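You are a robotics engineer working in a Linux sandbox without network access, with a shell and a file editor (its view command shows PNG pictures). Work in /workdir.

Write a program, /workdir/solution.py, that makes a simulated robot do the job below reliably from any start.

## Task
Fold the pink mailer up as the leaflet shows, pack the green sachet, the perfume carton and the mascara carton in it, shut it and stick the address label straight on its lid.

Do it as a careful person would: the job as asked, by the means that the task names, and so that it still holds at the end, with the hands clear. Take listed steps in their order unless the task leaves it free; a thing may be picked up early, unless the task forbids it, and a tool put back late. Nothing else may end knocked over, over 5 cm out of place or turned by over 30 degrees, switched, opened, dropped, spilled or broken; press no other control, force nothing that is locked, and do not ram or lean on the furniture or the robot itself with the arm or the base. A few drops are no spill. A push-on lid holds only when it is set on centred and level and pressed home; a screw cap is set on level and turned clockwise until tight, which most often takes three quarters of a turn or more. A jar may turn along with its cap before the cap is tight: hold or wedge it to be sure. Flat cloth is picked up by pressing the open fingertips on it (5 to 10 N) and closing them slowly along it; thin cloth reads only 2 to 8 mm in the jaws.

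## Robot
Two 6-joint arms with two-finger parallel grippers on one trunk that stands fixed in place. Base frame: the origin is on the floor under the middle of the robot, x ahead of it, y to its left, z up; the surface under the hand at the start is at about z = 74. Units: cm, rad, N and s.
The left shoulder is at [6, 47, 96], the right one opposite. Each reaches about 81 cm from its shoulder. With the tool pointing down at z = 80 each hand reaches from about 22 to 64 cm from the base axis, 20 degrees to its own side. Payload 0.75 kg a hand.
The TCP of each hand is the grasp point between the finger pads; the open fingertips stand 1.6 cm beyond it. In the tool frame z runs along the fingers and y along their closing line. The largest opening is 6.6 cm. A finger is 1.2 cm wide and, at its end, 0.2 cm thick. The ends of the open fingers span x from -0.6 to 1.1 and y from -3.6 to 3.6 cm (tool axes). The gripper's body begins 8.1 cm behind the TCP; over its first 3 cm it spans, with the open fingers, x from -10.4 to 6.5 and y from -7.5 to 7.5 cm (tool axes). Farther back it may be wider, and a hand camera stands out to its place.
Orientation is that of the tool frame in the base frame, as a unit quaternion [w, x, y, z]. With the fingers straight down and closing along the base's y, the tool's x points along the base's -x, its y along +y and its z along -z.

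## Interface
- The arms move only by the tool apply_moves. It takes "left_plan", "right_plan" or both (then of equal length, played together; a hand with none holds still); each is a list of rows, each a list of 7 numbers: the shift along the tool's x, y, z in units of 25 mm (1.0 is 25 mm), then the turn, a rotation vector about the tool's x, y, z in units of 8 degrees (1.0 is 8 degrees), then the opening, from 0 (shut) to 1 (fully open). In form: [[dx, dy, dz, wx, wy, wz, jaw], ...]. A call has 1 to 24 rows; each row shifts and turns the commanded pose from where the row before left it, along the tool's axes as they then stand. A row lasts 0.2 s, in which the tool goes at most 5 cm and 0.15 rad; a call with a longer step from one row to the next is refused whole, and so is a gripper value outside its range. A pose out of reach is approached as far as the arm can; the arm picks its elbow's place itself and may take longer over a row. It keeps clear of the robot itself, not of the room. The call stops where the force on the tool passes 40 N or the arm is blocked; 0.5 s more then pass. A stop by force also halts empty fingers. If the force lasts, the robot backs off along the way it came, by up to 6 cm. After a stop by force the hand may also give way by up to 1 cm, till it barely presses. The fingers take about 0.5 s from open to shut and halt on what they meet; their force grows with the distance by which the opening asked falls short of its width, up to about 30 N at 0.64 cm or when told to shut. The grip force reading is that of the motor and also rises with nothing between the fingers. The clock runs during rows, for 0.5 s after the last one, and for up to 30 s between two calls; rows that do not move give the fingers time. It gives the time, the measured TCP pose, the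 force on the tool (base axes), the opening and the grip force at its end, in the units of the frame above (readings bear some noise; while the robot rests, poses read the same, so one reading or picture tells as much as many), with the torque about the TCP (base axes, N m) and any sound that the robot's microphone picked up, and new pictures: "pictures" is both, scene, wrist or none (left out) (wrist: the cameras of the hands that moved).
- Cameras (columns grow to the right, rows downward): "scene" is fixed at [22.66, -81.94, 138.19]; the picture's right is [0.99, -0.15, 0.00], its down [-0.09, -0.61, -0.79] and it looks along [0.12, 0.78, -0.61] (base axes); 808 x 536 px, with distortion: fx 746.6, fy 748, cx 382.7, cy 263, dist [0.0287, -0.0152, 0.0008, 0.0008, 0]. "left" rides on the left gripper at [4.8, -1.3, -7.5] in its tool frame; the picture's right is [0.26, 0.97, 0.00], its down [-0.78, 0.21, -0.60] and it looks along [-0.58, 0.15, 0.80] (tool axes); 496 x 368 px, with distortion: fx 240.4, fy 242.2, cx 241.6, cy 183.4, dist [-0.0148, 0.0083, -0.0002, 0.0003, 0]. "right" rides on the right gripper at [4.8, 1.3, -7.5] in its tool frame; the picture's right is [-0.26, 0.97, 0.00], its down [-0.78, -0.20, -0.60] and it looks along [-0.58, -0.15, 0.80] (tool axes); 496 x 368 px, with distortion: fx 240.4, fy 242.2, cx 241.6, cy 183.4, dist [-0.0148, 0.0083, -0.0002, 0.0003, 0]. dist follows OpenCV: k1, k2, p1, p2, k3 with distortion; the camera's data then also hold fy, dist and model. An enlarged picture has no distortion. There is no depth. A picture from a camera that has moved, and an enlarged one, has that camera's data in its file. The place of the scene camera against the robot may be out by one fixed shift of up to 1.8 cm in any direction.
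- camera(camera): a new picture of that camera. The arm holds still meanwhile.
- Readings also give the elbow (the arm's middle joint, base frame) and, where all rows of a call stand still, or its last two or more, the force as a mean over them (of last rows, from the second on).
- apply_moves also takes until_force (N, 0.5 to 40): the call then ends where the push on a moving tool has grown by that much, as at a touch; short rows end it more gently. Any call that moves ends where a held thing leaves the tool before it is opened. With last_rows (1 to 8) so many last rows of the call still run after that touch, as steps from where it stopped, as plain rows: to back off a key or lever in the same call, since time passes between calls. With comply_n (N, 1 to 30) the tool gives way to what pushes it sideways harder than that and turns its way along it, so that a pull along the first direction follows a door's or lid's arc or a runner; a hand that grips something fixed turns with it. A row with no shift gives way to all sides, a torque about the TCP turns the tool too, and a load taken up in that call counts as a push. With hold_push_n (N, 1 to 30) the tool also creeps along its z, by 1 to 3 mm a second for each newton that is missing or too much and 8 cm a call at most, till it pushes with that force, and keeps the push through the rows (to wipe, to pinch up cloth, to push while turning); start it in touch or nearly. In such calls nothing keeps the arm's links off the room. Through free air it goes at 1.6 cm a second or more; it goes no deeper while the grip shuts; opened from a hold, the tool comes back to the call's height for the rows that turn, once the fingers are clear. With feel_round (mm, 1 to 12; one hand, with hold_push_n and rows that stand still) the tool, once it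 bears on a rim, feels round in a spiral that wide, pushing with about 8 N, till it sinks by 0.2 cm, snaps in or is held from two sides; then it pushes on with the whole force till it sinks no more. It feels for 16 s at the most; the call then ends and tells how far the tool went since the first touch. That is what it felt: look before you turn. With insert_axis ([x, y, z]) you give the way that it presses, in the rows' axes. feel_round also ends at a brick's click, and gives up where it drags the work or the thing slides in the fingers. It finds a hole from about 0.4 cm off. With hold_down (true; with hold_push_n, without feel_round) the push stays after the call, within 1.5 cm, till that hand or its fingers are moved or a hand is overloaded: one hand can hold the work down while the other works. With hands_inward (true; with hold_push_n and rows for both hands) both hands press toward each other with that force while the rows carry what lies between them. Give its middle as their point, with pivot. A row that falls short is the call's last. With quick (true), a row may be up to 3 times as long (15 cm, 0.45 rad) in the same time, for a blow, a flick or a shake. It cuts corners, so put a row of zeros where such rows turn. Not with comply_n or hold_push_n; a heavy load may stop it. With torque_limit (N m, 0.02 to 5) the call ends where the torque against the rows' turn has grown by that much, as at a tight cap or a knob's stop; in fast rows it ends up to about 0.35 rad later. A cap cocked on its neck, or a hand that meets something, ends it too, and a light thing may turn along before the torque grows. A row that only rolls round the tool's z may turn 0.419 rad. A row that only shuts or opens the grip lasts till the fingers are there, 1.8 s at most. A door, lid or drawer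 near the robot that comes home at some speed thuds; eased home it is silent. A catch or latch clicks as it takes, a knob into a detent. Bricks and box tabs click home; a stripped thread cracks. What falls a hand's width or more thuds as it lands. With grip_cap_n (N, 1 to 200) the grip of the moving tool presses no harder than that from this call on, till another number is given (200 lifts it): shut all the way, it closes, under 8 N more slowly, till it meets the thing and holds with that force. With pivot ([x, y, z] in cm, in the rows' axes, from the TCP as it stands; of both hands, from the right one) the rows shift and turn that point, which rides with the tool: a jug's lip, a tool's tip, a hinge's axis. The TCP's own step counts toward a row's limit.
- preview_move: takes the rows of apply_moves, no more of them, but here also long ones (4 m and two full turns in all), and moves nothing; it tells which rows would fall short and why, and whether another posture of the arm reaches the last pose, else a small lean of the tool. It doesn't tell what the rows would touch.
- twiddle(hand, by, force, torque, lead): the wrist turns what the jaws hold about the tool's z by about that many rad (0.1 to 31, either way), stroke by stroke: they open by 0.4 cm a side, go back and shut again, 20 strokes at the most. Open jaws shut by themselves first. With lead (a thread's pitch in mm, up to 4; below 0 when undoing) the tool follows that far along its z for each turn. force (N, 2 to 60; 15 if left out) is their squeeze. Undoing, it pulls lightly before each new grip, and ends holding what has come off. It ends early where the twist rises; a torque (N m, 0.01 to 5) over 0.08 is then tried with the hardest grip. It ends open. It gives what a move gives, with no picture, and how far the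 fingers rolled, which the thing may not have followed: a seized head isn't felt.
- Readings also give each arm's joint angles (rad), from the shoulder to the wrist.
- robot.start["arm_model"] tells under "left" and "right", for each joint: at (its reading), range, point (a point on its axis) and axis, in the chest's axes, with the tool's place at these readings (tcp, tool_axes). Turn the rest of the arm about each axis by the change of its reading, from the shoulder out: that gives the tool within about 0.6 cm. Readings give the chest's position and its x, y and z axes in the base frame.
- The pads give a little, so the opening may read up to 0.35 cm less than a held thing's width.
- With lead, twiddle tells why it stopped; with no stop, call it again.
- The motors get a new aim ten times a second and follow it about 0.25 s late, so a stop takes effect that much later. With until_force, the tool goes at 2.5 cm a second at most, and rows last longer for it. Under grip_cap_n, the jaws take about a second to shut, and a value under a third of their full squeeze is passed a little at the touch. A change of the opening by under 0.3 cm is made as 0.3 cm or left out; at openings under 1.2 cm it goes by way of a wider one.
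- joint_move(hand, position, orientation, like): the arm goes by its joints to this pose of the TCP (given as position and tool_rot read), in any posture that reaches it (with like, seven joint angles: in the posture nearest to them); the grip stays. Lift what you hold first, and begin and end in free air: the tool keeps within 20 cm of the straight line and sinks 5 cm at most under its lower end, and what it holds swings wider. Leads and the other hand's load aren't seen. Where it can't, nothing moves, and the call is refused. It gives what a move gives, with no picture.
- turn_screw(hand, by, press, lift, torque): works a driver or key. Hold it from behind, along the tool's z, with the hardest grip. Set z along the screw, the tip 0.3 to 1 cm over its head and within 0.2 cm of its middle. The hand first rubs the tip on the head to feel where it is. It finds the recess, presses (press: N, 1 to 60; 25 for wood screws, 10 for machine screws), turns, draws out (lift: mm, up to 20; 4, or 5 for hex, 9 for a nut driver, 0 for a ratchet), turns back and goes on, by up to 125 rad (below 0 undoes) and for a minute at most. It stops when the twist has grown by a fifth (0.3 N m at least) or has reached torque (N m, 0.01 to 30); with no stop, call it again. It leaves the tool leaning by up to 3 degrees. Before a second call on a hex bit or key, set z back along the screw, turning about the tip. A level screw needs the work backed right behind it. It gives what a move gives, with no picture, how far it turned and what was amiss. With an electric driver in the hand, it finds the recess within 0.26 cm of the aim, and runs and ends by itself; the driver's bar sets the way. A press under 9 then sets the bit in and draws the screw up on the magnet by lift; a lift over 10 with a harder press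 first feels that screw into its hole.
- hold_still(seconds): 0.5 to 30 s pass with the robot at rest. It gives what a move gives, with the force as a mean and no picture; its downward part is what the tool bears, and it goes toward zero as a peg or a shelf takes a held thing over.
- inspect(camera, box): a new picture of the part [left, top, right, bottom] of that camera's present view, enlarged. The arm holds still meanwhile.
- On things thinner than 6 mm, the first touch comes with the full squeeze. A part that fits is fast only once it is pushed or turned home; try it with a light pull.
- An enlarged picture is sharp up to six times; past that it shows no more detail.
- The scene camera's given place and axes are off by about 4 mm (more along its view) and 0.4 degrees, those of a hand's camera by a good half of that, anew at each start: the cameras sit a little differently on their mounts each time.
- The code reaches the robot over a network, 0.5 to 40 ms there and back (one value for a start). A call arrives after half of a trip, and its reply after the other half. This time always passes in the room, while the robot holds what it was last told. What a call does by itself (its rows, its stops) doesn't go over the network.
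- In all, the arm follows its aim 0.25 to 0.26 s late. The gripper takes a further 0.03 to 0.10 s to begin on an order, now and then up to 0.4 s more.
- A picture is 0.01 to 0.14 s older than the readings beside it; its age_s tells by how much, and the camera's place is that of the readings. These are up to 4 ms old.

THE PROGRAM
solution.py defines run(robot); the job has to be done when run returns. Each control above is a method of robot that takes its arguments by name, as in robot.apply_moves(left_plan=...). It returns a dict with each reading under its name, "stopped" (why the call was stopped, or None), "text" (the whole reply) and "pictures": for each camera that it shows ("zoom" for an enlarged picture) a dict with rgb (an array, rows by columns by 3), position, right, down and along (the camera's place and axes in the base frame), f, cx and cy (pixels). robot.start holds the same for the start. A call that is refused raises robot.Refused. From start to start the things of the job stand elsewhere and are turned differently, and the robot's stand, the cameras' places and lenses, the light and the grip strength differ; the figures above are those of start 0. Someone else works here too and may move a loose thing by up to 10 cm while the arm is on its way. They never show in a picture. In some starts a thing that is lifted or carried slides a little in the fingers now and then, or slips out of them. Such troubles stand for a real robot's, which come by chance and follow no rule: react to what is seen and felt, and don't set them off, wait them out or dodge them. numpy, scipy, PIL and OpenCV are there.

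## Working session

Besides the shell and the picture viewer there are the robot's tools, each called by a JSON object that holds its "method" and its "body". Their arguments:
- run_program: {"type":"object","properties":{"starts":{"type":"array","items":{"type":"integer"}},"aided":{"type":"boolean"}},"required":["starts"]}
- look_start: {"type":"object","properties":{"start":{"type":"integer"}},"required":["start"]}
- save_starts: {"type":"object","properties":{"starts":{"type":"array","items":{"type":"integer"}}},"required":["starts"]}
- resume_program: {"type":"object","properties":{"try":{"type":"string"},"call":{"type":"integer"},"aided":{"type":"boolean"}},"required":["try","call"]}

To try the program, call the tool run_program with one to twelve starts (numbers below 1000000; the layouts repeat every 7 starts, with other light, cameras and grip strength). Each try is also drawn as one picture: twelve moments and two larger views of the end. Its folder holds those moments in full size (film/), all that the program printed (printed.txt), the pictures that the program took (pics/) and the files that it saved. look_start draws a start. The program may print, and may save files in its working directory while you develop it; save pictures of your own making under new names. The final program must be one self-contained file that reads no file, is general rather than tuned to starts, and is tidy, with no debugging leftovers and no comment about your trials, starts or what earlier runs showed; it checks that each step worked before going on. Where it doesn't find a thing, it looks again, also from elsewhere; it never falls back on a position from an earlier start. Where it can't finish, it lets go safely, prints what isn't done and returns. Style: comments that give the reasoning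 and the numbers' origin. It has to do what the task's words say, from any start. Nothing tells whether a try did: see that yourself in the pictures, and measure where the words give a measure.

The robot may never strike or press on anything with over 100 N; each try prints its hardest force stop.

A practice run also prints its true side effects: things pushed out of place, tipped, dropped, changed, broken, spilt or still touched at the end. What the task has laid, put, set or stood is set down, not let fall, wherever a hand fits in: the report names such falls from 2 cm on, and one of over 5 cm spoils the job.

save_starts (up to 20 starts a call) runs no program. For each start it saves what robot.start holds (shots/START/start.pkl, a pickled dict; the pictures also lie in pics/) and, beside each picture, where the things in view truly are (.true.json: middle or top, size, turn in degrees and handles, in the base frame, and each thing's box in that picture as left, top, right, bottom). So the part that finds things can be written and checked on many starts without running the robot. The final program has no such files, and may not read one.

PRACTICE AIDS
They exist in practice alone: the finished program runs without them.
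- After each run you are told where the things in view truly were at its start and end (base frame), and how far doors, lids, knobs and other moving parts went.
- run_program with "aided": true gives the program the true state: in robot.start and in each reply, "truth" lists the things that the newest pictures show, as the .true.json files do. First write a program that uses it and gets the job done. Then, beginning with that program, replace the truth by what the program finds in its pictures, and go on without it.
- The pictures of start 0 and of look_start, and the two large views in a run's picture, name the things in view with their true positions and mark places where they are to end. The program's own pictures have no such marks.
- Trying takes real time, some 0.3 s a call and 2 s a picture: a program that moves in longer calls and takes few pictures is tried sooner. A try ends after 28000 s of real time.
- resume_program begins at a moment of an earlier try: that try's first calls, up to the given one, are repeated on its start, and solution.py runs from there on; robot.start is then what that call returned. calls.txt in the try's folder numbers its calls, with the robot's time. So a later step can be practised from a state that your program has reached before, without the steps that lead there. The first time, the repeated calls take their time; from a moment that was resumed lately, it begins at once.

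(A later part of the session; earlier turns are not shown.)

```bash
cd /workdir/dev; cat p3_view.py p4_belief.py
```

```text
PINK = 0.19         # log(R B / G^2) is about 0.36 on the card and 0 or less on table, block and goods


def pinkness(rgb):
    log = np.log(rgb + 0.04)
    return log[..., 0] - 2 * log[..., 1] + log[..., 2]


def table_colour(picture):
    """The pale table fills the brighter part of a first picture; it gives the camera's gain and cast."""
    rgb = cv2.blur(picture["rgb"].astype(np.float32), (5, 5))[::4, ::4].reshape(-1, 3)
    rgb = rgb[pinkness(rgb / 200) < PINK - 0.07]
    return np.median(rgb[rgb[:, 2] >= np.percentile(rgb[:, 2], 75)], axis=0)


class View:
    """One picture with its camera, and the colour maps that the fitting reads."""

    def __init__(self, picture, white, hand=None, q=None):
        self.hand, self.q, self.spread = hand, q, SHOT_SPREAD * (1 if hand else 0.2)
        self.rgb = picture["rgb"]
        self.eye = np.array(picture["position"], float)
        self.axes = Rotation.from_matrix(np.array([picture[k] for k in ("right", "down", "along")]).T).as_matrix()
        self.given = self.eye, self.axes
        self.focal = vec(picture["f"], picture.get("fy", picture["f"]))
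        self.centre = vec(picture["cx"], picture["cy"])
        self.dist = np.array(picture.get("dist", np.zeros(5)), float)
        self.tone = cv2.GaussianBlur(self.rgb.astype(np.float32), (0, 0), 0.7) / white     # 1 on the lit table
        self.colour = np.dstack([pinkness(self.tone), np.log(self.tone + 0.04).mean(2)])
        self.pink = cv2.GaussianBlur(self.colour[..., 0], (0, 0), 0.8) > PINK
        # The robot is black. Opening keeps the card's own dark cut edges, which are thin, out of its mask.
        bright = self.tone.max(2)
        dark = (bright < 0.31) | ((bright < 0.48) & ~self.pink)
        self.robot = cv2.morphologyEx(dark.astype(np.uint8), cv2.MORPH_OPEN, np.ones((7, 7), np.uint8))
        self.pink &= self.robot == 0
        # Pink speaks for the card and pale grey against it. Dark or coloured things may just stand in front of it.
        bare = np.clip((bright - 0.45) / 0.2, 0, 1) * (self.tone.min(2) > 0.72 * bright)
        self.evidence = (np.where(self.pink, 1, -bare) * (self.robot == 0)).astype(np.float32)
        self.maps = np.dstack([self.colour, self.pink, self.robot]).astype(np.float32)

    def project(self, points):
        """Pixels and depths of base-frame points."""
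        c = (points - self.eye) @ self.axes
        x = c[..., :2] / np.maximum(c[..., 2:], 0.2)
        r2 = np.minimum((x * x).sum(-1, keepdims=True), 2.0)
        k1, k2, p1, p2 = self.dist[:4]
        x = x * (1 + k1 * r2 + k2 * r2 * r2 + 2 * np.clip(x, -2, 2) @ vec(p2, p1)[:, None]) + vec(p2, p1) * r2
        return x * self.focal + self.centre, c[..., 2]

    def rays(self, pixels):
        K = np.array([[self.focal[0], 0, self.centre[0]], [0, self.focal[1], self.centre[1]], [0, 0, 1]])
        x = cv2.undistortPoints(np.asarray(pixels, float).reshape(-1, 1, 2), K, self.dist).reshape(-1, 2)
        return np.c_[x, np.ones(len(x))] @ self.axes.T

    def on_level(self, pixels, z):
        d = self.rays(pixels)
        return self.eye + d * ((z - self.eye[2]) / d[:, 2])[:, None]

    def sample(self, pixels, maps=None):
        p = pixels.astype(np.float32)
        return cv2.remap(self.maps if maps is None else maps, p[..., 0], p[..., 1], cv2.INTER_LINEAR, borderMode=cv2.BORDER_REPLICATE)

    def inside(self, pixels, margin=3):
        h, w = self.rgb.shape[:2]
        return (pixels > margin).all(-1) & (pixels < vec(w - 1 - margin, h - 1 - margin)).all(-1)


def rims_seen(view, state, R, t, panels=None):
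    """The rim points of the faces turned to the camera: number, place, pixel, picture normal, and how
    many pixels a centimetre's shift along each base axis moves them along that normal."""
    bent = np.abs(np.r_[9, state[6:]]) > 0.45       # a crease that is nearly flat shows no edge
    keep = bent[RIM_CREASE]
    k = np.nonzero(keep if panels is None else keep & panels[RIM_PANEL])[0]
    i = RIM_PANEL[k]
    normal = R[i, :, 2]
    P = np.einsum("nij,nj->ni", R[i], RIM_POINT[k]) + t[i]
    facing = ((view.eye - P) * normal).sum(1)
    P += normal * (np.sign(facing) * HALF)[:, None]
    pixel, depth = view.project(P)
    ok = (depth > 2) & view.inside(pixel) & (np.abs(facing) > 0.1 * norm(view.eye - P, axis=1))
    ok[ok] = ~hidden(R, t, view.eye, P[ok], i[ok])
    k, i, normal, P, pixel, depth = (x[ok] for x in (k, i, normal, P, pixel, depth))
    out = np.einsum("nij,nj->ni", R[i], RIM_OUT[k])
    plane = np.cross(np.cross(normal, out), P - view.eye)
    plane *= np.sign((plane * out).sum(1))[:, None]
    n = (plane @ view.axes)[:, :2]
    size = norm(n, axis=1)[:, None]
    return k, P, pixel, n / size, plane / size * (view.focal[0] / depth)[:, None]


def find_edges(view, pixel, n, reach):
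    """For each rim point the offset along n of the likeliest edge with pink on its inner side (nan: none)."""
    span = int(min(reach.max(), 40)) + 6
    steps = np.arange(-span, span + 1.0)
    line = pixel[:, None] + steps[:, None] * n[:, None]
    across = n[:, None, ::-1] * vec(1, -1)
    seen = sum(view.sample(line + a * across) for a in (-1.5, 0, 1.5)) / 3
    change = seen[:, 2:, :2] - seen[:, :-2, :2]
    strength = np.hypot(np.minimum(change[..., 0], 0) * 1.3, change[..., 1])
    a, b, c = strength[:, 1:-3], strength[:, 2:-2], strength[:, 3:-1]
    steps = steps[3:-3]
    good = (b > a) & (b >= c) & (b > 0.045) & (seen[:, :-6, 2] > 0.6) & (seen[:, 6:, 3] < 0.3)
    good &= (np.abs(steps) < reach[:, None]) & view.inside(line[:, 3:-3])
    merit = np.where(good, np.minimum(b, 0.15) * np.exp(-1.5 * (steps / reach[:, None]) ** 2), 0)
    rows, best = np.arange(len(pixel)), merit.argmax(1)
    a, b, c = a[rows, best], b[rows, best], c[rows, best]
    offset = steps[best] + 0.5 * (a - c) / np.minimum(a - 2 * b + c, -1e-6)
    return np.where(merit[rows, best] > 0, offset, np.nan), seen[:, span, 3] > 0.3


class Probe:
    """Scores a state of the mailer against one view, in square centimetres of card explained."""

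    def __init__(self, view, centre):
        stride = 4 if view.hand is None else 8      # rays about 0.6 cm apart where they meet the card
        pixels = np.argwhere(view.evidence[::stride, ::stride] != 0)[:, ::-1] * stride
        rays = view.rays(pixels)
        near = norm(np.cross(rays, centre - view.eye), axis=1) < 38 * norm(rays, axis=1)
        self.view, self.rays = view, rays[near].T.astype(np.float32)
        self.votes = view.evidence[pixels[near, 1], pixels[near, 0]] / 3

    def area(self, R, t):
        """The evidence inside the model's silhouette: each panel covers a cone of rays."""
        covered = np.zeros(len(self.votes), bool)
        for outline, axes, shift in zip(OUTLINE, R, t):
            corners = outline @ axes.T + shift - self.view.eye
            walls = np.cross(corners, np.roll(corners, -1, 0))
            covered |= (walls * np.sign(walls[0] @ corners.mean(0))).astype(np.float32).dot(self.rays).min(0) > 0
        return self.votes @ covered

    def rims(self, state, R, t, panels):
        """The length of rim that lies on an edge, less the share that would by chance."""
        _, P, pixel, n, _ = rims_seen(self.view, state, R, t, panels)
        if len(P) == 0:
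            return 0
        reach = np.clip(0.25 * self.view.focal[0] / norm(P - self.view.eye, axis=1), 2.5, 7)
        offset, behind_robot = find_edges(self.view, pixel, n, reach)
        return RIM_SPACING * (np.nan_to_num(1 - 0.5 * (offset / reach) ** 2) - 0.4)[~behind_robot].sum()


# What is estimated: the mailer's state, the scene camera's offset, and for each arm six joint
# offsets, its mount on the stand and its camera's mount on the gripper.
BOX, SCENE = slice(0, 22), slice(22, 28)
ARM = {"left": slice(28, 46), "right": slice(46, 64)}
SIZE = 64
ARM_SPREAD = np.r_[rad([1.0, 0.4, 0.4, 3, 3, 3]), 0.7, 0.4, 0.3, rad([0.35, 0.35, 0.1]), [0.2] * 3, rad([0.15] * 3)]
SCENE_SPREAD = np.r_[[1.2] * 3, rad([0.4] * 3)]
SHOT_SPREAD = np.r_[[0.1] * 3, rad([0.25] * 3)]    # noise of the readings that place one picture
# Outline of the left hand's open fingertips as its camera sees them (the right hand's is its mirror image).
FINGER_OUTLINE = np.array([[[1.38, 4.27, -0.97], [0.83, 3.22, 1.65], [-0.19, 3.22, 1.65], [-0.78, 3.24, -0.97]],
                           [[-1.06, -3.58, -0.97], [-0.2, -3.35, 1.65], [0.86, -3.36, 1.65], [1.38, -4.47, -0.97]]])


def true_chain(hand, q, x):
    """chain() with the arm's estimated errors."""
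    e = x[ARM[hand]]
    p, R, points, axes = chain(hand, q + e[:6])
    B, S = rotv(e[9:12]), SHOULDER[hand]
    return S + e[6:9] + B @ (p - S), B @ R, S + e[6:9] + (points - S) @ B.T, axes @ B.T


def aim(view, x, jitter=np.zeros(6)):
    """Put the view's camera where the estimate x has it; gives how its shift and turn depend on x."""
    J = np.zeros((6, SIZE))
    if view.hand is None:
        eye, axes = view.given[0] + x[SCENE][:3], rotv(x[SCENE][3:]) @ view.given[1]
        J[:, SCENE] = np.eye(6)
    else:
        p0, R0 = chain(view.hand, view.q)[:2]
        p, R, points, spin = true_chain(view.hand, view.q, x)
        mount = x[ARM[view.hand]][12:]
        eye = p + R @ ((view.given[0] - p0) @ R0 + mount[:3])
        axes = R @ rotv(mount[3:]) @ R0.T @ view.given[1]
        I, O = np.eye(3), np.zeros((3, 3))
        J[:, ARM[view.hand]] = np.block([[np.cross(spin, eye - points).T, I, np.cross(I, eye - points[0]).T, R, O],
                                         [spin.T, O, I, O, R]])
    view.eye, view.axes = eye + jitter[:3], rotv(jitter[3:]) @ axes
    return J


def solve_robustly(J, r, sigma, tolerance, info, pull):
    """A least-squares step that heeds the prior (info, pull) and discounts residuals beyond the tolerance."""
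    step = np.zeros(len(pull))
    for _ in range(4):
        w = 1 / (sigma ** 2 * (1 + ((r - J @ step) / tolerance) ** 2) ** 2)
        H = J.T @ (J * w[:, None]) + info
        step = np.linalg.solve(H, J.T @ (w * r) + info @ pull)
    return step, H


def climb(merit, start, strides):
    """Hill-climb on x, y and yaw, the first three numbers; a stride of 1 cm goes with 3 degrees."""
    best = merit(start)
    for stride in strides:
        moves = np.r_[np.eye(3, len(start)), -np.eye(3, len(start))] * stride
        moves[:, 2] *= rad(3)
        for _ in range(8):
            merits = [merit(start + move) for move in moves]
            if max(merits) <= best:
                break
            best, start = max(merits), start + moves[np.argmax(merits)]
    return best, start


def slide(probes, state, strides):
    """The state moved over the table to where its silhouettes fit best."""
    def merit(candidate):
        R, t = placed(candidate)
        return sum(probe.area(R, t) for probe in probes) - 0.5 * norm((candidate - state)[:3] * (1, 1, 19))

    return climb(merit, state, strides)[1]


def best_match(views, maps, level, shapes):
    """Score (cm^2) and x, y, yaw of the best fit of flat (outline, weight) shapes to maps seen on a level plane."""
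    cell, half = 0.5, 64
    xs, ys = np.arange(-10, 90, cell), np.arange(-65, 65, cell)
    grid = np.dstack([*np.meshgrid(xs, ys), np.full((len(ys), len(xs)), TABLE + level)])
    evidence = np.zeros(grid.shape[:2], np.float32)
    for view, image in zip(views, maps):
        pixel, depth = view.project(grid)
        evidence += view.sample(pixel, image) * (view.inside(pixel) & (depth > 2))
    best = (-np.inf,)
    for yaw in rad(np.arange(-180, 180, 4)):
        pattern = np.zeros((2 * half + 1, 2 * half + 1), np.float32)
        for outline, weight in shapes:
            cv2.fillPoly(pattern, [np.round(((outline @ rz(yaw).T)[:, :2] / cell + half) * 16).astype(np.int32)], weight, shift=4)
        _, score, _, (i, j) = cv2.minMaxLoc(cv2.filter2D(evidence, -1, pattern, borderType=cv2.BORDER_CONSTANT))
        best = max(best, (score, xs[i], ys[j], yaw))
    return best[0] * cell ** 2, vec(*best[1:])


def sweep(probes, state, panel, angles, expected):
    """The state with one fold at the best of these angles; where nothing shows, that is the expected one."""
    def merit(candidate):
        R, t = placed(candidate)
        seen = sum(probe.area(R, t) + probe.rims(candidate, R, t, CARRIES[panel]) for probe in probes)
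        return seen - 3 * np.log1p((deg(candidate[5 + panel] - expected) / 15) ** 2)

    return max((np.r_[state[:5 + panel], angle, state[6 + panel:]] for angle in angles), key=merit)


class Belief:
    """Mean and covariance of all that is estimated, updated from the card's edges in the pictures."""

    def __init__(self):
        self.x = np.zeros(SIZE)
        self.slack = np.r_[5, 5, 0.3, 0.01, 1e-4, 1e-4, [2e-3] * 16]      # how far the state may drift between looks
        self.cov = np.diag(np.r_[self.slack, SCENE_SPREAD, ARM_SPREAD, ARM_SPREAD] ** 2)
        self.worked = {}        # the folds that were worked on since they were last seen, with their angles then

    def expect(self, panel, angle):
        """A fold has been worked on: it should be at this angle, but may have stayed where it was."""
        self.worked.setdefault(panel, self.x[5 + panel])
        self.x[5 + panel], self.slack[5 + panel] = angle, rad(3)

    def settle(self, panel, angle):
        """A fold is locked at this angle by its neighbours."""
        self.worked.pop(panel, None)
        self.x[5 + panel], self.slack[5 + panel] = angle, rad(0.7)

    def track(self, views):
        """Search for the mailer's place and for the folds that were worked on, then fit everything."""
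        back = INDEX["back"]
        if self.slack[5 + back] > rad(1):       # while it is loose, any touch swings the tall lid by centimetres
            self.expect(back, self.x[5 + back])
        spread = self.slack.copy()
        spread[[5 + panel for panel in self.worked]] = rad(15)
        self.cov[BOX], self.cov[:, BOX] = 0, 0
        self.cov[BOX, BOX] = np.diag(spread ** 2)
        for view in views:
            aim(view, self.x)
        probes = [Probe(view, vec(*self.x[:2], TABLE)) for view in views]
        guess = self.x.copy()
        guess[BOX] = slide(probes, guess[BOX], (3, 1.5, 0.7, 0.35))
        for lap in range(min(len(self.worked), 2)):
            for panel, before in sorted(self.worked.items()):
                ends = (before, self.x[5 + panel]) if lap == 0 else (guess[5 + panel],)
                angles = np.arange(max(min(ends) - rad(24), -rad(16)), min(max(ends) + rad(25), np.pi), rad(4))
                guess[BOX] = sweep(probes, guess[BOX], panel, angles, self.x[5 + panel])
            guess[BOX] = slide(probes, guess[BOX], (0.7, 0.35))
        self.x, self.cov = self.fit(views, guess)
        doubt = np.sqrt(np.diag(self.cov))
        self.worked = {panel: before for panel, before in self.worked.items() if doubt[5 + panel] > rad(5)}

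    def unseen(self):
        """Whether a fold that was worked on has not shown yet. A side wall's narrow top seldom does, nor need it."""
        return any(not NAMES[panel].endswith(("top", "inner")) for panel in self.worked)

    def sight_fingers(self, view):
        """The open fingertips show how the camera sits on the gripper."""
        a, b = FINGER_OUTLINE[:, :-1].reshape(-1, 1, 3), FINGER_OUTLINE[:, 1:].reshape(-1, 1, 3)
        mirror = vec(1, SIDE[view.hand], 1)
        points = (a + (b - a) * np.linspace(0.2, 0.8, 6)[:, None]).reshape(-1, 3) * mirror
        along = np.repeat((b - a)[:, 0], 6, 0) * mirror
        grey = cv2.GaussianBlur(view.rgb.astype(np.float32).mean(2), (0, 0), 1.0)
        info, x = np.linalg.inv(self.cov), self.x.copy()
        mount = slice(ARM[view.hand].stop - 6, ARM[view.hand].stop)
        for reach in (16, 10, 5, 3):
            aim(view, x)
            p, R = true_chain(view.hand, view.q, x)[:2]
            P = p + points @ R.T
            pixel, depth = view.project(P)
            plane = np.cross(P - view.eye, along @ R.T) * SIDE[view.hand]
            n = (plane @ view.axes)[:, :2]
            size = norm(n, axis=1)[:, None]
            g = plane / size * (view.focal[0] / depth)[:, None]
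            steps = np.arange(-reach, reach + 0.1, 0.25)
            seen = view.sample(pixel[:, None] + steps[:, None] * (n / size)[:, None], grey)
            rise = seen[:, 8:] - seen[:, :-8]
            ok = rise.max(1) > 12
            J = np.zeros((ok.sum(), SIZE))
            J[:, mount] = -np.c_[g @ R, np.cross(P - view.eye, g) @ R][ok]
            step, H = solve_robustly(J, steps[4:-4][rise.argmax(1)][ok], 2.0, reach, info, self.x - x)
            x += step
        self.x, self.cov = x, np.linalg.inv(H)

    def fit(self, views, guess=None, jitters=None, reaches=(0.8, 0.6, 0.4, 0.3, 0.2, 0.2)):
        """Gauss-Newton on the rims from the guess on; reaches (cm) is how far each round looks for an edge."""
        total = SIZE + 6 * len(views)
        info = np.diag(np.r_[np.zeros(SIZE), np.concatenate([v.spread for v in views]) ** -2.0])
        info[:SIZE, :SIZE] = np.linalg.inv(self.cov)
        prior = np.r_[self.x, np.zeros(total - SIZE)]
        x = prior.copy()
        if guess is not None:
            x[:SIZE] = guess
        if jitters is not None:
            x[SIZE:] = np.ravel(jitters)
        for reach in reaches:
            R, t = placed(x[BOX])
            spin, pivot = np.einsum("nij,nj->ni", R, AXIS)[1:], (np.einsum("nij,nj->ni", R, HINGE) + t)[1:]
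            rows = []
            for number, view in enumerate(views):
                own = slice(SIZE + 6 * number, SIZE + 6 * number + 6)
                camera = aim(view, x[:SIZE], x[own])
                k, P, pixel, n, g = rims_seen(view, x[BOX], R, t)
                if len(k) == 0:
                    continue
                scale = view.focal[0] / norm(P - view.eye, axis=1)
                span = np.clip(reach * scale, 2.5, 30)
                offset = find_edges(view, pixel, n, span)[0]
                ok = ~np.isnan(offset)
                k, P, g, scale, span, offset = (a[ok] for a in (k, P, g, scale, span, offset))
                J = np.zeros((len(k), total))
                J[:, own] = -np.c_[g, np.cross(P - view.eye, g)]
                J[:, :SIZE] = J[:, own] @ camera
                turn = np.cross(P - t[0], g)
                J[:, :6] = np.c_[g[:, :2], turn[:, 2], g[:, 2], turn[:, :2]]
                J[:, 6:22] = (np.cross(P, g) @ spin.T - g @ np.cross(spin, pivot).T) * CARRIES[1:, RIM_PANEL[k]].T
                # Neighbouring points share their errors, so each counts as several times less sure than it is.
                rows.append((J, offset, np.hypot(1.2, 0.08 * scale) * np.where(RIM_CREASE[k] > 0, 2, 1), 0.6 * span))
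            if not rows:
                return self.x, self.cov
            step, H = solve_robustly(*(np.concatenate(column) for column in zip(*rows)), info, prior - x)
            x += step
        return x[:SIZE], np.linalg.inv(H)[:SIZE, :SIZE]

    def swivel(self, view, limit):
        """The turn of a camera that best lays the model's outline on the pink region."""
        aim(view, self.x)
        P, _, n = rims_seen(view, self.x[BOX], *placed(self.x[BOX]))[1:4]
        evidence = cv2.GaussianBlur(view.evidence, (0, 0), 3)
        start, best = view.axes, (0, np.zeros(3))
        if len(P) > 10:
            for turn in rad(list(product(np.arange(-limit, limit + 1), np.arange(-limit, limit + 1), (-6, -3, 0, 3, 6)))):
                view.axes = start @ rotv(turn)
                pixel = view.project(P)[0]
                inner, outer = view.sample(np.array([pixel - 4 * n, pixel + 4 * n]), evidence)
                best = max(best, ((inner - outer)[view.inside(pixel)].sum(), start @ turn), key=lambda b: b[0])
        return np.r_[0, 0, 0, best[1]]
```

```bash
cd /workdir/dev; cat d_dev.py d_truth.py mk.sh chk.sh pr.py; ls; ls ../runs | tail -20
```

```text
SHORT={n:(n[0].upper() if n[0] in 'lr' and ' ' in n else '')+{'front':'F','back':'B','lid':'Lid','flap':'Flap','outer':'o','top':'t','inner':'i','front ear':'fe','back ear':'be','wing':'w','floor':''}[n.split(' ',1)[1] if ' ' in n else n] for n in NAMES}
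def fmt(v): return ' '.join(f'{a:.1f}' for a in v)
def angles(st,seen=NAMES,old=None): return ' '.join(f'{SHORT[n]}{"=" if n in seen else "?"}{deg(st[5+i]):.0f}' for i,n in enumerate(NAMES) if i and (abs(deg(st[5+i]))>1.5 if old is None else abs(deg(st[5+i]-old[5+i]))>1))
import sys,builtins
LOG=None
def log(*a):
    global LOG
    if LOG is None: LOG=open('log.txt','a')
    builtins.print(*a,file=LOG,flush=True)
def print(*a):
    builtins.print(*a); log('>>',*a)
def caller():
    f=sys._getframe(2); out=[]
    while f and len(out)<2:
        if f.f_code.co_name not in('play','look','glance','call','<lambda>'): out.append(f.f_code.co_name)
        f=f.f_back
    return '<'.join(out)
Plain=Rig
class Dev(Plain):
    """logs the estimate beside the truth; resumable"""
    shown=None; job=0
    def __init__(s,robot):
        s.n=0; s.hist=[]; s.true=np.zeros(22); s.things={}
        super().__init__(robot)
        if robot.start['clock']>0:
            best=None
            for f in sorted(glob.glob('/workdir/runs/*/hist3.pkl'))[-100:]:
                for e in pickle.load(open(f,'rb')):
                    d=abs(e[0]-robot.start['clock'])*.02+np.abs(np.array(e[1])-robot.start['left_position']).sum()+np.abs(np.array(e[2])-robot.start['right_position']).sum()
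                    if best is None or d<=best[0]: best=(d,e)
            d=pickle.loads(best[1][3]); print('resume',round(best[0],2),best[1][4])
            s.belief.__dict__.update(d.pop('belief')); s.way={h:Way(*w) for h,w in d.pop('way').items()}; s.__dict__.update(d)
        s.upd()
    def upd(s):
        if 'truth' in s.last:
            s.true=truth_state(s.last['truth'],s.true)
    def mark(s,name):
        d={k:v for k,v in s.__dict__.items() if k not in('robot','last','belief','way','hist','rows')}
        d.update(belief=dict(s.belief.__dict__),way={h:tuple(w) for h,w in s.way.items()},job=s.job)
        s.hist.append((s.last['clock'],s.last['left_position'],s.last['right_position'],pickle.dumps(d),name)); pickle.dump(s.hist,open('hist3.pkl','wb'))
        log('== mark',name,'call',s.n,'t',s.last['clock'])
    def call(s,name,**k):
        r=super().call(name,**k); s.n+=1; s.upd()
        if r.get('pictures'):
            pickle.dump({**{k:v for k,v in s.last.items() if k!='arm_model'},'x':s.belief.x.copy(),'belief':dict(s.belief.__dict__),'white':s.white,'true':s.true.copy(),'where':caller()},open(f'pic{s.n:03d}.pkl','wb'))
        extra=[l for l in r['text'].split('\n') if any(w in l for w in('short','stopped','sound','click','heard'))]
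        if extra: log('  !!',extra)
        if name=='apply_moves':
            o,B=s.frame(); line=f"{s.n} {s.last['clock']:.0f} {caller()}"
            for h in HANDS:
                if np.abs(np.array(k[h+'_plan'])[:,:6]).sum()>1e-6 or abs(k[h+'_plan'][-1][6]-s.jaw[h])>.01: line+=f" {h[0]} {fmt((s.pose(h)[0]-o)@B*vec(1,SIDE[h],1))} F {' '.join('%.0f'%f for f in s.last[h+'_wrist_force']@B*vec(1,SIDE[h],1))} w{s.last[h+'_grip_width']:.1f}/{s.last[h+'_gripper_force']:.0f};"
            if 'truth' in s.last:
                m=[t for t in s.last['truth'] if t['name']=='pink mailer']
                seen=[TN.get(t['name'][12:]) for t in s.last['truth']]; old=s.shown
                s.shown=s.true.copy() if old is None else np.where(abs(deg(s.true-old))>1,s.true,old)
                line+=' '+angles(s.true,seen,old)+' | '+fmt(s.true[:3]*vec(1,1,57.3))+' '.join(f" z{t['centre'][2]} t{t['tilt']}" for t in m if t['tilt'] or t['centre'][2]>74.2)
                for t in s.last['truth']:
                    if not t['name'].startswith('pink mailer') and 'centre' in t:
                        now=np.r_[t['centre'],(t.get('yaw') or 0)/10,(t.get('tilt') or 0)/10]; was=s.things.get(t['name'])
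                        if was is not None and abs(now-was).max()>.3: line+=f" <{t['name'][:7]} {fmt((now[:3]-(*s.true[:2],74))@rz(s.true[2]))} y{t.get('yaw')} t{t.get('tilt')}>"
                        if was is None or abs(now-was).max()>.3: s.things[t['name']]=now
            log(line)
        return r
    def look(s,**k):
        t=time.process_time(); super().look(**k); x=s.belief.x
        if 'truth' in s.last:
            seen=[TN.get(t['name'][12:]) for t in s.last['truth']]
            log(f'   LOOK {time.process_time()-t:.1f}s pose err',fmt((x[:3]-s.true[:3])*vec(1,1,57.3)),'|',' '.join(f'{SHORT[n]} {deg(x[5+i]):.0f}/{deg(s.true[5+i]):.0f}{"" if n in seen else "?"}' for i,n in enumerate(NAMES) if i and abs(deg(x[5+i]-s.true[5+i]))>3),'| unseen',[SHORT[NAMES[p]] for p in s.belief.worked])
        else: log('   LOOK',fmt(x[:3]*vec(1,1,57.3)),angles(x),'| unseen',[SHORT[NAMES[p]] for p in s.belief.worked])
_withdraw=withdraw
def withdraw(rig,blocked=False):
    _withdraw(rig,blocked); rig.mark(f'job{rig.job}')
STOP_AFTER=99
def run(robot):
    import traceback
    rig=Dev(robot)
    for number,(name,step) in enumerate(JOB):
        if number<rig.job: continue
        if number>STOP_AFTER: return
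        rig.job=number
        try: step(rig)
        except (Unfinished,Blocked) as trouble:
            print('gave up on',trouble,'at',rig.n); return
        except Exception:
            print(traceback.format_exc()); return
        rig.job=number+1; rig.mark('done '+name); print('done:',name,rig.n,round(rig.last['clock']))

import pickle,glob,os,time
np.set_printoptions(precision=2, suppress=True, linewidth=170)
TN={'front wall':'front','back wall':'back','lid':'lid','tuck flap':'flap'}
for h in HANDS: TN.update({h+' outer wall':h+' outer',h+' wall top':h+' top',h+' inner wall':h+' inner',h+' front ear':h+' front ear',h+' back ear':h+' back ear',h+' lid wing':h+' wing'})
def truth_state(T,st=None):
    st=np.zeros(22) if st is None else st.copy()
    D={t['name']:t for t in T}
    for n,t in D.items():
        if n[12:] in TN: st[5+INDEX[TN[n[12:]]]]=rad(t['now'])
        elif 'now' in t: print('unknown',n)
    if 'pink mailer' in D:
        m=D['pink mailer']; st[:4]=*m['centre'][:2],rad(m['yaw']+90),0
        A=[np.zeros(2)];B=[m['centre'][:2]]
        R,t=placed(np.r_[0,0,0,0,0,0,st[6:]])
        for n,x in D.items():
            if n[12:] in TN:
                i=INDEX[TN[n[12:]]]
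                if 'ear' in n or 'wing' in n: continue
                A.append((R[i]@HINGE[i]+t[i])[:2]);B.append(x['pivot'][:2])
        if len(A)>4 and m['tilt']<1:
            A=np.array(A)@[1,1j];B=np.array(B)@[1,1j]
            y=np.angle(((B-B.mean())*np.conj(A-A.mean())).sum()); c=B.mean()-np.exp(1j*y)*A.mean(); st[:3]=c.real,c.imag,y
    return st
#!/bin/bash
# dev build: parts + logging harness + optional scripts
cd /workdir/dev; cat p1_motion.py p2_model.py p3_view.py p4_belief.py p4b_things.py p5_rig.py p5b_park.py p6_fold.py p7_shut.py p8_goods.py p9_job.py d_truth.py d_dev.py "$@" > ../solution.py
python -c "import ast;ast.parse(open('/workdir/solution.py').read())"
#!/bin/bash
# chk.sh layout firstjob lastjob
cd /workdir/dev; python sim.py "$@" 2>&1 | sed -E 's/ \[[lr] fin-[A-Za-z]{1,4} (0\.[0-9]|-0\.[0-4])@[0-9]+\]//g' | grep -v 'rows [0-9]*$' | cut -c1-300
import sys,re,glob
for f in sorted(glob.glob(f'/workdir/runs/{sys.argv[1]}_start*/log.txt')):
    out=[];cur=None
    for l in open(f):
        m=re.match(r'(\d+) \d+ (\S+)',l)
        if 'stopped in row' in l and '!!' in l: (cur if cur is not None else out).append('STOP')
        if not m: continue
        if m[2].startswith('pry<lift_edge'):
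            if cur is None: cur=['@'+m[1]]
            cur+=re.findall(r'\b(?:F|Lw|[LR][oti])=-?\d+',l)
        elif cur is not None:
            out.append(' '.join(cur+['->']+re.findall(r'\b(?:F|Lw|[LR][oti])=-?\d+',l))); cur=None
    print(f.split('/')[-2]); print('  '+' | '.join(out))
Bf.pkl
_s.py
bak9
base0.py
cal.pkl
chk.sh
clr.py
d_dev.py
d_truth.py
e1.py
e2.py
e3.py
e4.py
e5.py
e6.py
ed.py
exp0.py
exp1.py
kin.py
lib.py
m.png
m1.png
m2.png
mk.sh
mont.py
p1_motion.py
p2_model.py
p3_view.py
p4_belief.py
p4b_things.py
p5_rig.py
p5b_park.py
p6_fold.py
p6_topfirst.bak
p7_shut.py
p8_goods.py
p9_job.py
pr.py
q.py
r_cal.py
rect.png
s1.py
s2.py
s3.py
s4.py
s5.py
s6.py
s7.py
s8.py
sim.py
t1.py
t10.py
t11.py
t12.py
t13.py
t14.py
t15.py
t16.py
t17.py
t18.py
t19.py
t2.py
t20.py
t3.py
t4.py
t5.py
t6.py
t7.py
t8.py
t9.py
tt.py
v0.py
vv.py
050_start1
051_start1
052_start1
053_start1
054_start1
055_start1
056_start1
057_start1
058_start1
059_start1
060_start1
061_start1
062_start1
063_start0
063_start1
063_start2
063_start3
063_start4
063_start5
063_start6
```

```bash
cd /workdir/runs; grep -n "mark\|>>" 063_start0/log.txt | cut -c1-150 | head -60; python ../dev/pr.py 063 2>/dev/null | cut -c1-900
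```

```text
8:== mark job0 call 6 t 16.2
13:== mark job0 call 9 t 29.7
17:== mark job0 call 11 t 39.8
18:== mark done square the blank up call 11 t 39.8
19:>> done: square the blank up 11 40
25:>> trouble with creasing the front wall: stopped in row 8 (right hand): the force on the tool passed its limit at 40 N (the readings are from after
29:== mark job1 call 16 t 55.5
39:== mark job1 call 22 t 74.1
50:== mark job1 call 29 t 93.9
56:>> trouble with the back wall: stopped in row 18 (left hand): the force on the tool passed its limit at 40 N (the readings are from after the stop)
61:== mark job1 call 35 t 118.3
71:== mark job1 call 41 t 137.4
86:== mark job1 call 54 t 181.1
98:== mark job1 call 64 t 211.5
99:== mark done raise the front and back walls call 64 t 211.5
100:>> done: raise the front and back walls 64 212
118:== mark job2 call 81 t 248.8
136:== mark job2 call 98 t 285.8
143:== mark job2 call 105 t 312.5
144:== mark done fold the ears in call 105 t 312.5
145:>> done: fold the ears in 105 312
185:== mark job3 call 140 t 407.4
202:== mark job3 call 154 t 437.4
203:== mark done lock the right side wall call 154 t 437.4
204:>> done: lock the right side wall 154 437
247:>> trouble with the left side wall: the inner panel would not lift
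251:== mark job4 call 192 t 532.5
285:>> trouble with the left side wall: stopped in row 3 (left hand): the force on the tool passed its limit at 40 N (the readings are from after the 
289:== mark job4 call 221 t 604.2
294:>> trouble with the left side wall: stopped in row 8 (left hand): the force on the tool passed its limit at 40 N (the readings are from after the 
298:== mark job4 call 225 t 618.7
311:>> trouble with the left side wall: stopped in row 3 (left hand): the force on the tool passed its limit at 40 N (the readings are from after the 
315:== mark job4 call 236 t 648.3
335:>> trouble with the left side wall: stopped in row 4 (left hand): the force on the tool passed its limit at 40 N (the readings are from after the 
339:== mark job4 call 253 t 692.0
340:>> gave up on the left side wall at 253
063_start0
  @13 STOP -> | @18 F=22 -> F=6 | @24 Lw=23 Lw=25 -> Lw=7 | STOP | @37 Lw=11 Lw=65 -> Lw=30 | @107 Rt=4 Ri=4 Rt=13 Ri=30 Ri=86 Ri=42 -> Rt=-0 | @156 -> | @162 -> | @168 -> | @174 -> | @180 -> | @186 -> | @194 -> | @200 -> | @206 -> | @212 -> | @218 STOP -> | STOP | @223 -> | @227 -> | @233 STOP -> | @238 -> | @244 -> | @250 STOP ->
063_start1
  @11 F=6 F=31 -> F=10 | @17 Lw=1 Lw=2 -> | @22 Lw=72 -> Lw=34 | @91 Rt=5 Ri=5 Rt=-0 Ri=-0 -> | @97 -> | @103 Rt=14 Ri=15 Rt=5 Ri=73 Ri=45 -> Rt=-0 Ri=43 | STOP | STOP
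063_start2
  @10 F=4 F=30 -> F=10 | @16 Lw=1 Lw=0 -> | @21 Lw=2 Lw=36 Lw=70 -> Lw=32 | @91 Rt=4 Ri=5 Rt=-0 Ri=-0 -> | @97 -> | @103 Rt=12 Ri=15 Rt=5 Ri=80 Ri=42 -> Rt=-0 | STOP | STOP | STOP | @156 -> | STOP | @160 -> | @164 -> | @170 -> | @176 STOP -> | STOP | @181 -> | @185 -> | @191 -> | @197 STOP ->
063_start3
  @10 STOP -> | @15 F=4 F=28 -> F=9 | @21 Lw=2 Lw=0 -> | @26 Lw=2 -> | @31 Lw=4 Lw=69 Lw=81 -> Lw=38 | @102 -> | @108 -> | @114 -> | @120 -> | @126 -> | @132 -> | STOP | @140 -> | STOP | @144 -> | @148 -> | @154 STOP -> | STOP | @159 ->
063_start4
  @13 F=3 F=-0 -> | @17 F=1 F=23 F=28 -> F=8 | @24 Lw=7 Lw=0 -> | @29 Lw=4 Lw=1 -> | @34 Lw=35 Lw=50 -> Lw=18 | @104 Rt=4 Ri=5 Rt=0 Ri=-0 -> | @110 Rt=14 Ri=15 Rt=-1 Ri=18 -> | @116 Ro=2 Rt=3 Ri=25 Ro=15 Rt=10 Ri=39 Ro=26 Rt=15 Ri=62 -> Rt=1 Ri=28 | STOP | STOP | STOP
063_start5
  @11 F=3 F=27 STOP -> F=8 | @18 Lw=3 Lw=55 Lw=70 -> Lw=30 | @88 Rt=5 Ri=6 Rt=0 Ri=0 -> | @94 -> | @100 -> | @106 -> | @112 -> | @118 -> | @126 -> | @132 -> | @138 -> | @144 -> | @150 -> | @156 -> | STOP | @164 -> | STOP | @168 -> | STOP | @172 ->
063_start6
  @10 STOP -> | @15 F=5 F=28 -> F=8 | @21 -> | @26 Lw=3 Lw=32 Lw=36 -> Lw=14 | @96 -> | @102 -> | @108 -> | @114 -> | @120 -> | @126 -> | @134 -> | @140 -> | @146 -> | @152 -> | @158 -> | @164 -> | @172 -> | @178 -> | @184 -> | @190 -> | @196 -> | @202 -> | @210 -> | @216 -> | @222 -> | @228 -> | @234 -> | @240 -> | STOP | @248 ->
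```

```bash
cd /workdir/runs; sed -n 143,215p 063_start0/log.txt | cut -c1-230; echo; grep -n -A14 "^94 " 063_start6/log.txt | cut -c1-230
```

```text
== mark job2 call 105 t 312.5
== mark done fold the ears in call 105 t 312.5
>> done: fold the ears in 105 312
106 318 lift_edge<crease_side l -1.2 2.9 2.9 F -0 0 2 w0.0/23; r -0.4 20.4 5.3 F 0 -0 3 w6.6/0; B=82 Lid=1 | 39.2 -0.9 -4.2
   LOOK 0.3s pose err 0.0 -0.2 -0.4 |  | unseen []
107 320 pry<lift_edge l -1.3 3.0 0.2 F -4 3 19 w0.0/23; r -0.5 20.4 1.0 F -3 4 8 w6.6/0;  | 39.2 -0.9 -4.2
108 322 pry<lift_edge l -1.2 3.1 0.1 F -4 14 20 w0.0/23; r -0.3 19.1 2.0 F -3 19 -4 w6.6/0; Rt=4 Ri=4 | 39.2 -0.9 -3.9
109 324 pry<lift_edge l -1.3 3.0 0.1 F -2 10 21 w0.0/23; r -0.2 17.5 5.4 F -4 13 3 w6.6/1; Rt=13 Ri=30 | 39.3 -0.8 -3.7
110 326 pry<lift_edge l -1.2 3.1 0.1 F -2 7 21 w0.0/23; r -0.3 12.9 7.4 F -2 6 5 w6.6/0; Ri=86 | 39.3 -0.9 -3.7
111 328 pry<lift_edge l -1.3 3.1 0.1 F -1 4 21 w0.0/23; r -0.7 11.1 7.5 F -3 5 1 w6.6/0; Ri=42 | 39.3 -0.9 -3.7
112 330 lift_edge<crease_side l -1.3 3.3 2.5 F -0 0 -4 w0.0/23; r -0.3 19.1 9.3 F 1 -1 -4 w6.6/0; Rt=-0 | 39.3 -0.8 -3.7
   LOOK 0.9s pose err -0.0 -0.4 -0.2 | Rt 8/-0 Ri 37/42 | unseen ['Rt', 'Ri']
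113 335 lift_side<fold_side l -1.2 3.3 0.1 F 0 0 20 w0.0/23; r -0.0 17.5 4.2 F -4 5 2 w0.2/30; Ro=3 Rt=6 Ri=61 | 39.3 -0.8 -3.7
114 337 lift_side<fold_side r -0.2 14.5 9.4 F 7 -7 -5 w0.2/30; Ro=55 Rt=-2 Ri=18 | 39.2 -0.8 -4.1
115 340 lift_side<fold_side r -0.5 17.0 7.5 F 3 -1 -1 w5.3/0; Ro=24 Rt=0 Ri=28 | 39.2 -0.8 -4.2
   LOOK 0.9s pose err -0.0 -0.4 -0.4 | Lbe 93/87 Rt 12/0 Ri 18/28 | unseen ['Rt', 'Ri']
116 344 lift_side<fold_side r -4.1 13.9 4.1 F 1 2 2 w0.2/28; Ro=41 Rt=-2 Ri=9 | 39.2 -0.8 -4.2
117 348 lift_side<fold_side r -3.9 15.4 0.8 F -4 6 6 w0.2/29; Ro=5 Rt=89 Ri=14 | 39.2 -0.8 -4.1
119 356 lift_side<fold_side r -3.9 13.4 4.9 F -3 6 -1 w0.2/28; Ro=48 Rt=50 Ri=11 | 39.2 -0.8 -4.0
120 358 lift_side<fold_side r -4.0 14.3 12.3 F 1 1 -4 w5.3/0; Ro=20 Rt=51 Ri=24 | 39.2 -0.8 -4.2
   LOOK 0.9s pose err -0.0 -0.3 -0.3 | Lbe 98/87 Rt 55/51 | unseen ['Rt', 'Ri']
121 363 raise_side<fold_side r -1.1 15.3 1.1 F -5 8 5 w0.0/23; Ro=16 Rt=61 | 39.3 -0.8 -3.6
122 365 raise_side<fold_side r -1.1 9.2 4.8 F -1 4 -2 w0.0/23; B=81 Ro=88 Rt=51 Ri=26 | 39.8 -0.2 -1.3
124 373 raise_side<fold_side r -1.5 15.4 5.3 F 4 -3 -4 w4.8/0; Ro=50 | 39.8 -0.2 -1.3
   LOOK 1.1s pose err 0.1 -0.4 -0.3 | Lbe 100/87 Ro 56/50 Rt 55/51 | unseen ['Rt', 'Ri']
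125 377 roll_side<fold_side r -1.2 7.7 5.9 F -1 4 -3 w4.8/1; Ro=90 Ri=35 Rbe=91 | 39.8 -0.2 -1.2
126 379 roll_side<fold_side r -1.1 7.2 4.6 F -3 5 2 w4.6/0; Ro=89 Rt=65 Ri=49 Rbe=90 | 39.8 -0.2 -1.2
127 382 roll_side<fold_side l -3.1 14.3 11.2 F 5 -4 -1 w0.0/23; Ro=87 Rt=67 | 39.8 -0.0 -1.4
128 384 lock_side<fold_side r -1.1 9.1 2.8 F 1 -1 1 w2.2/3; Ro=89 Rt=74 Ri=98 Rfe=90 | 39.8 -0.5 -0.4
129 385 lock_side<fold_side r -1.0 9.1 2.8 F 3 -5 4 w1.3/27; B=82 Ro=90 Rt=66 Ri=114 | 39.8 -0.3 -0.2
130 386 lock_side<fold_side r -1.2 9.4 0.9 F 3 -6 18 w1.6/10; Rt=71 Ri=109 | 39.7 -0.4 -0.3
131 388 lock_side<fold_side r -1.3 8.5 2.3 F 2 -5 -4 w4.0/1; F=84 Ro=88 Rt=64 Ri=86 Rbe=89 | 39.5 -1.4 -2.0 z74.9 t6
132 391 lock_side<fold_side r -1.1 9.1 2.6 F 4 -6 0 w2.2/5; F=82 Ro=91 Rt=70 Ri=103 Rfe=92 Rbe=92 | 39.6 -0.6 0.0 z75.0 t7
133 392 lock_side<fold_side r -1.0 8.9 2.9 F 1 -4 5 w1.3/28; Rt=67 Ri=113 Rfe=90 Rbe=90 | 39.7 -0.2 0.0 z75.1 t6
134 394 lock_side<fold_side r -1.6 9.4 0.5 F -1 -2 25 w1.6/12; Rt=70 Ri=110 | 39.5 -0.4 -0.4
135 396 lock_side<fold_side r -1.4 8.6 2.2 F 5 -7 -3 w4.0/0; Lfe=87 Ro=88 Rt=63 Ri=88 Rbe=89 | 39.6 -1.2 2.0 z74.4 t2
136 398 lock_side<fold_side r -1.0 9.2 2.5 F 2 -5 -0 w2.2/3; Ro=90 Rt=72 Ri=100 Rbe=91 | 40.3 -0.6 1.0 z74.3 t1
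137 399 lock_side<fold_side r -1.2 9.2 2.5 F 2 -5 3 w1.4/29; Rt=66 Ri=114 Rbe=90 | 40.4 -0.3 0.1
138 401 lock_side<fold_side r -1.3 9.4 1.2 F 3 -3 29 w1.5/14; Rt=72 Ri=108 | 40.3 -0.4 -0.6
139 403 lock_side<fold_side r -1.3 8.6 2.2 F 4 -7 -4 w4.0/0; Rt=71 | 40.0 0.3 -0.1
140 407 park<withdraw l -2.1 23.3 17.4 F -0 0 -3 w6.6/0; r -2.4 23.1 16.9 F 5 -4 -0 w6.5/0; Lbe=86 | 40.0 0.3 -0.2
   LOOK 1.2s pose err -0.1 -0.3 -0.3 | Rt 74/71 Ri 101/108? | unseen ['Rt']
== mark job3 call 140 t 407.4
141 414 lock_side<fold_side r -1.1 8.1 2.7 F -3 7 2 w3.4/0; Lid=-0 | 40.0 0.3 -0.1
142 415 lock_side<fold_side r -1.0 9.4 2.4 F 2 -4 -1 w2.3/0;  | 40.0 0.3 -0.1
143 416 lock_side<fold_side r -1.0 9.2 2.7 F 0 -2 3 w1.3/30; Rt=66 Ri=114 | 40.0 0.1 0.0 z74.3 t1
144 418 lock_side<fold_side r -1.3 9.5 0.7 F 3 -6 17 w1.7/10; Rt=75 Ri=105 | 39.9 0.1 -0.1
145 419 lock_side<fold_side r -1.2 8.6 2.3 F 3 -7 -3 w4.0/0;  | 40.1 0.7 -0.4
146 421 lock_side<fold_side r -1.0 9.3 2.3 F 2 -4 -0 w2.3/0; Rt=74 | 40.0 0.3 0.2
147 423 lock_side<fold_side r -0.9 9.3 2.7 F 3 -5 4 w1.3/30; Rt=68 Ri=112 | 40.0 0.1 1.0 z74.3 t1
148 424 lock_side<fold_side r -1.3 9.6 0.7 F 3 -4 22 w1.6/12; F=83 B=83 Rt=77 Ri=103 | 39.9 -0.0 0.2
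149 426 lock_side<fold_side r -1.2 8.7 2.2 F 3 -7 -4 w4.0/0; Rt=76 | 40.1 0.8 0.2
150 428 lock_side<fold_side r -1.0 9.4 2.3 F 2 -5 -1 w2.3/0;  | 40.0 0.3 0.4
151 429 lock_side<fold_side r -0.9 9.3 2.7 F 3 -5 4 w1.3/30; Rt=70 Ri=110 | 40.0 0.1 1.0 z74.3 t1
152 431 lock_side<fold_side r -1.2 9.5 0.9 F 3 -5 27 w1.6/15; Rt=79 Ri=101 | 39.9 0.0 0.3
  !! ['heard: click, click']
153 433 lock_side<fold_side r -1.3 8.7 2.1 F 4 -7 -3 w4.0/0; F=88 B=88 | 39.6 1.0 -0.1
154 437 park<withdraw l -2.4 23.3 17.2 F 4 -3 -1 w6.6/0; r -2.4 23.0 16.9 F 5 -3 -1 w6.6/0;  | 39.6 1.0 -0.2
   LOOK 1.0s pose err -0.1 -0.3 -0.2 | Ri 95/100? | unseen ['Rt']
== mark job3 call 154 t 437.4
== mark done lock the right side wall call 154 t 437.4
>> done: lock the right side wall 154 437
155 443 lift_edge<crease_side l -0.2 20.8 5.3 F -0 1 2 w6.6/0; r -1.3 2.6 2.8 F 1 -1 2 w0.0/24;  | 39.6 1.0 -0.2
   LOOK 0.3s pose err -0.0 -0.3 -0.5 | Rt 82/79 Ri 97/100 | unseen []
156 445 pry<lift_edge l -0.3 20.9 1.3 F -6 6 11 w6.6/0; r -1.2 2.8 0.2 F 1 -1 21 w0.0/23;  | 39.6 1.0 -0.2
157 447 pry<lift_edge l -0.8 16.6 3.2 F -0 -1 -4 w6.6/0; r -1.3 2.5 0.2 F -1 10 16 w0.0/23;  | 39.6 1.3 -0.4
158 449 pry<lift_edge l -1.1 16.2 5.4 F 0 1 -3 w6.6/0; r -1.4 2.4 0.2 F 2 4 18 w0.0/23;  | 39.6 1.4 -0.4
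159 452 pry<lift_edge l -0.7 12.9 7.0 F -5 5 1 w6.6/0; r -1.3 2.3 0.2 F -0 4 17 w0.0/23;  | 39.6 1.4 -0.4
160 453 pry<lift_edge l -0.7 11.3 7.4 F -5 4 1 w6.6/0; r -1.3 2.3 0.2 F 2 1 17 w0.0/23;  | 39.6 1.4 -0.4
161 456 lift_edge<crease_side l -0.1 19.4 9.5 F -1 -0 -5 w6.6/0; r -1.7 2.8 2.3 F 1 -2 -4 w0.0/24;  | 39.4 1.1 -0.5
   LOOK 0.8s pose err 0.0 -0.3 -0.3 | Ri 97/100 | unseen ['Lt', 'Li']
162 459 pry<lift_edge l -0.3 20.4 3.8 F 1 -1 2 w6.6/0; r -1.4 2.9 0.1 F 1 1 22 w0.0/23;  | 39.4 1.1 -0.5
163 461 pry<lift_edge l -1.0 17.1 1.9 F -0 0 -4 w6.6/0; r -1.4 2.6 0.2 F -1 11 19 w0.0/24;  | 39.4 1.4 -0.6

120:94 267 park<withdraw l -2.4 23.1 17.1 F 0 -0 -4 w6.6/0;  | 39.8 0.6 -4.3
121-   LOOK 0.6s pose err 0.1 -0.1 0.0 | B 84/92? Lid 0/4? | unseen []
122-== mark job2 call 94 t 266.9
123-== mark done fold the ears in call 94 t 266.9
124->> done: fold the ears in 94 267
125-95 272 lift_edge<crease_side l -1.5 2.8 2.7 F -3 3 3 w0.0/26; r -0.1 20.8 5.6 F 1 -0 2 w6.6/0; B=83 Lid=1 | 39.8 0.6 -4.3
126-   LOOK 0.3s pose err 0.2 -0.1 0.1 |  | unseen []
127-96 274 pry<lift_edge l -1.6 2.8 0.3 F -2 2 21 w0.0/26; r -0.4 20.7 1.1 F -3 3 3 w6.6/0;  | 39.8 0.6 -4.3
128-97 277 pry<lift_edge l -1.6 2.1 0.3 F -3 11 17 w0.0/26; r -0.8 16.7 3.4 F 0 0 -4 w6.6/0;  | 39.8 -0.0 -4.1
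129-98 279 pry<lift_edge l -1.6 2.1 0.3 F 1 4 16 w0.0/25; r -0.9 16.4 5.6 F -1 2 -5 w6.6/0;  | 39.8 -0.1 -4.1
130-99 281 pry<lift_edge l -1.6 2.1 0.3 F 1 1 16 w0.0/26; r -0.6 13.2 7.1 F -4 5 0 w6.6/0;  | 39.8 -0.1 -4.1
131-100 282 pry<lift_edge l -1.6 2.1 0.3 F 0 1 16 w0.0/26; r -0.6 11.3 7.5 F -5 6 1 w6.6/0;  | 39.8 -0.1 -4.1
132-101 285 lift_edge<crease_side l -1.5 2.8 2.7 F 2 -3 -4 w0.0/26; r -0.2 19.3 9.4 F -1 0 -4 w6.6/0; B=82 | 39.8 0.2 -4.1
133-   LOOK 0.8s pose err 0.2 -0.0 -0.0 |  | unseen ['Rt', 'Ri']
134-102 288 pry<lift_edge l -1.1 2.6 0.3 F -0 3 17 w0.0/26; r -0.1 20.1 3.9 F 0 -1 3 w6.6/0;  | 39.8 0.2 -4.1
```

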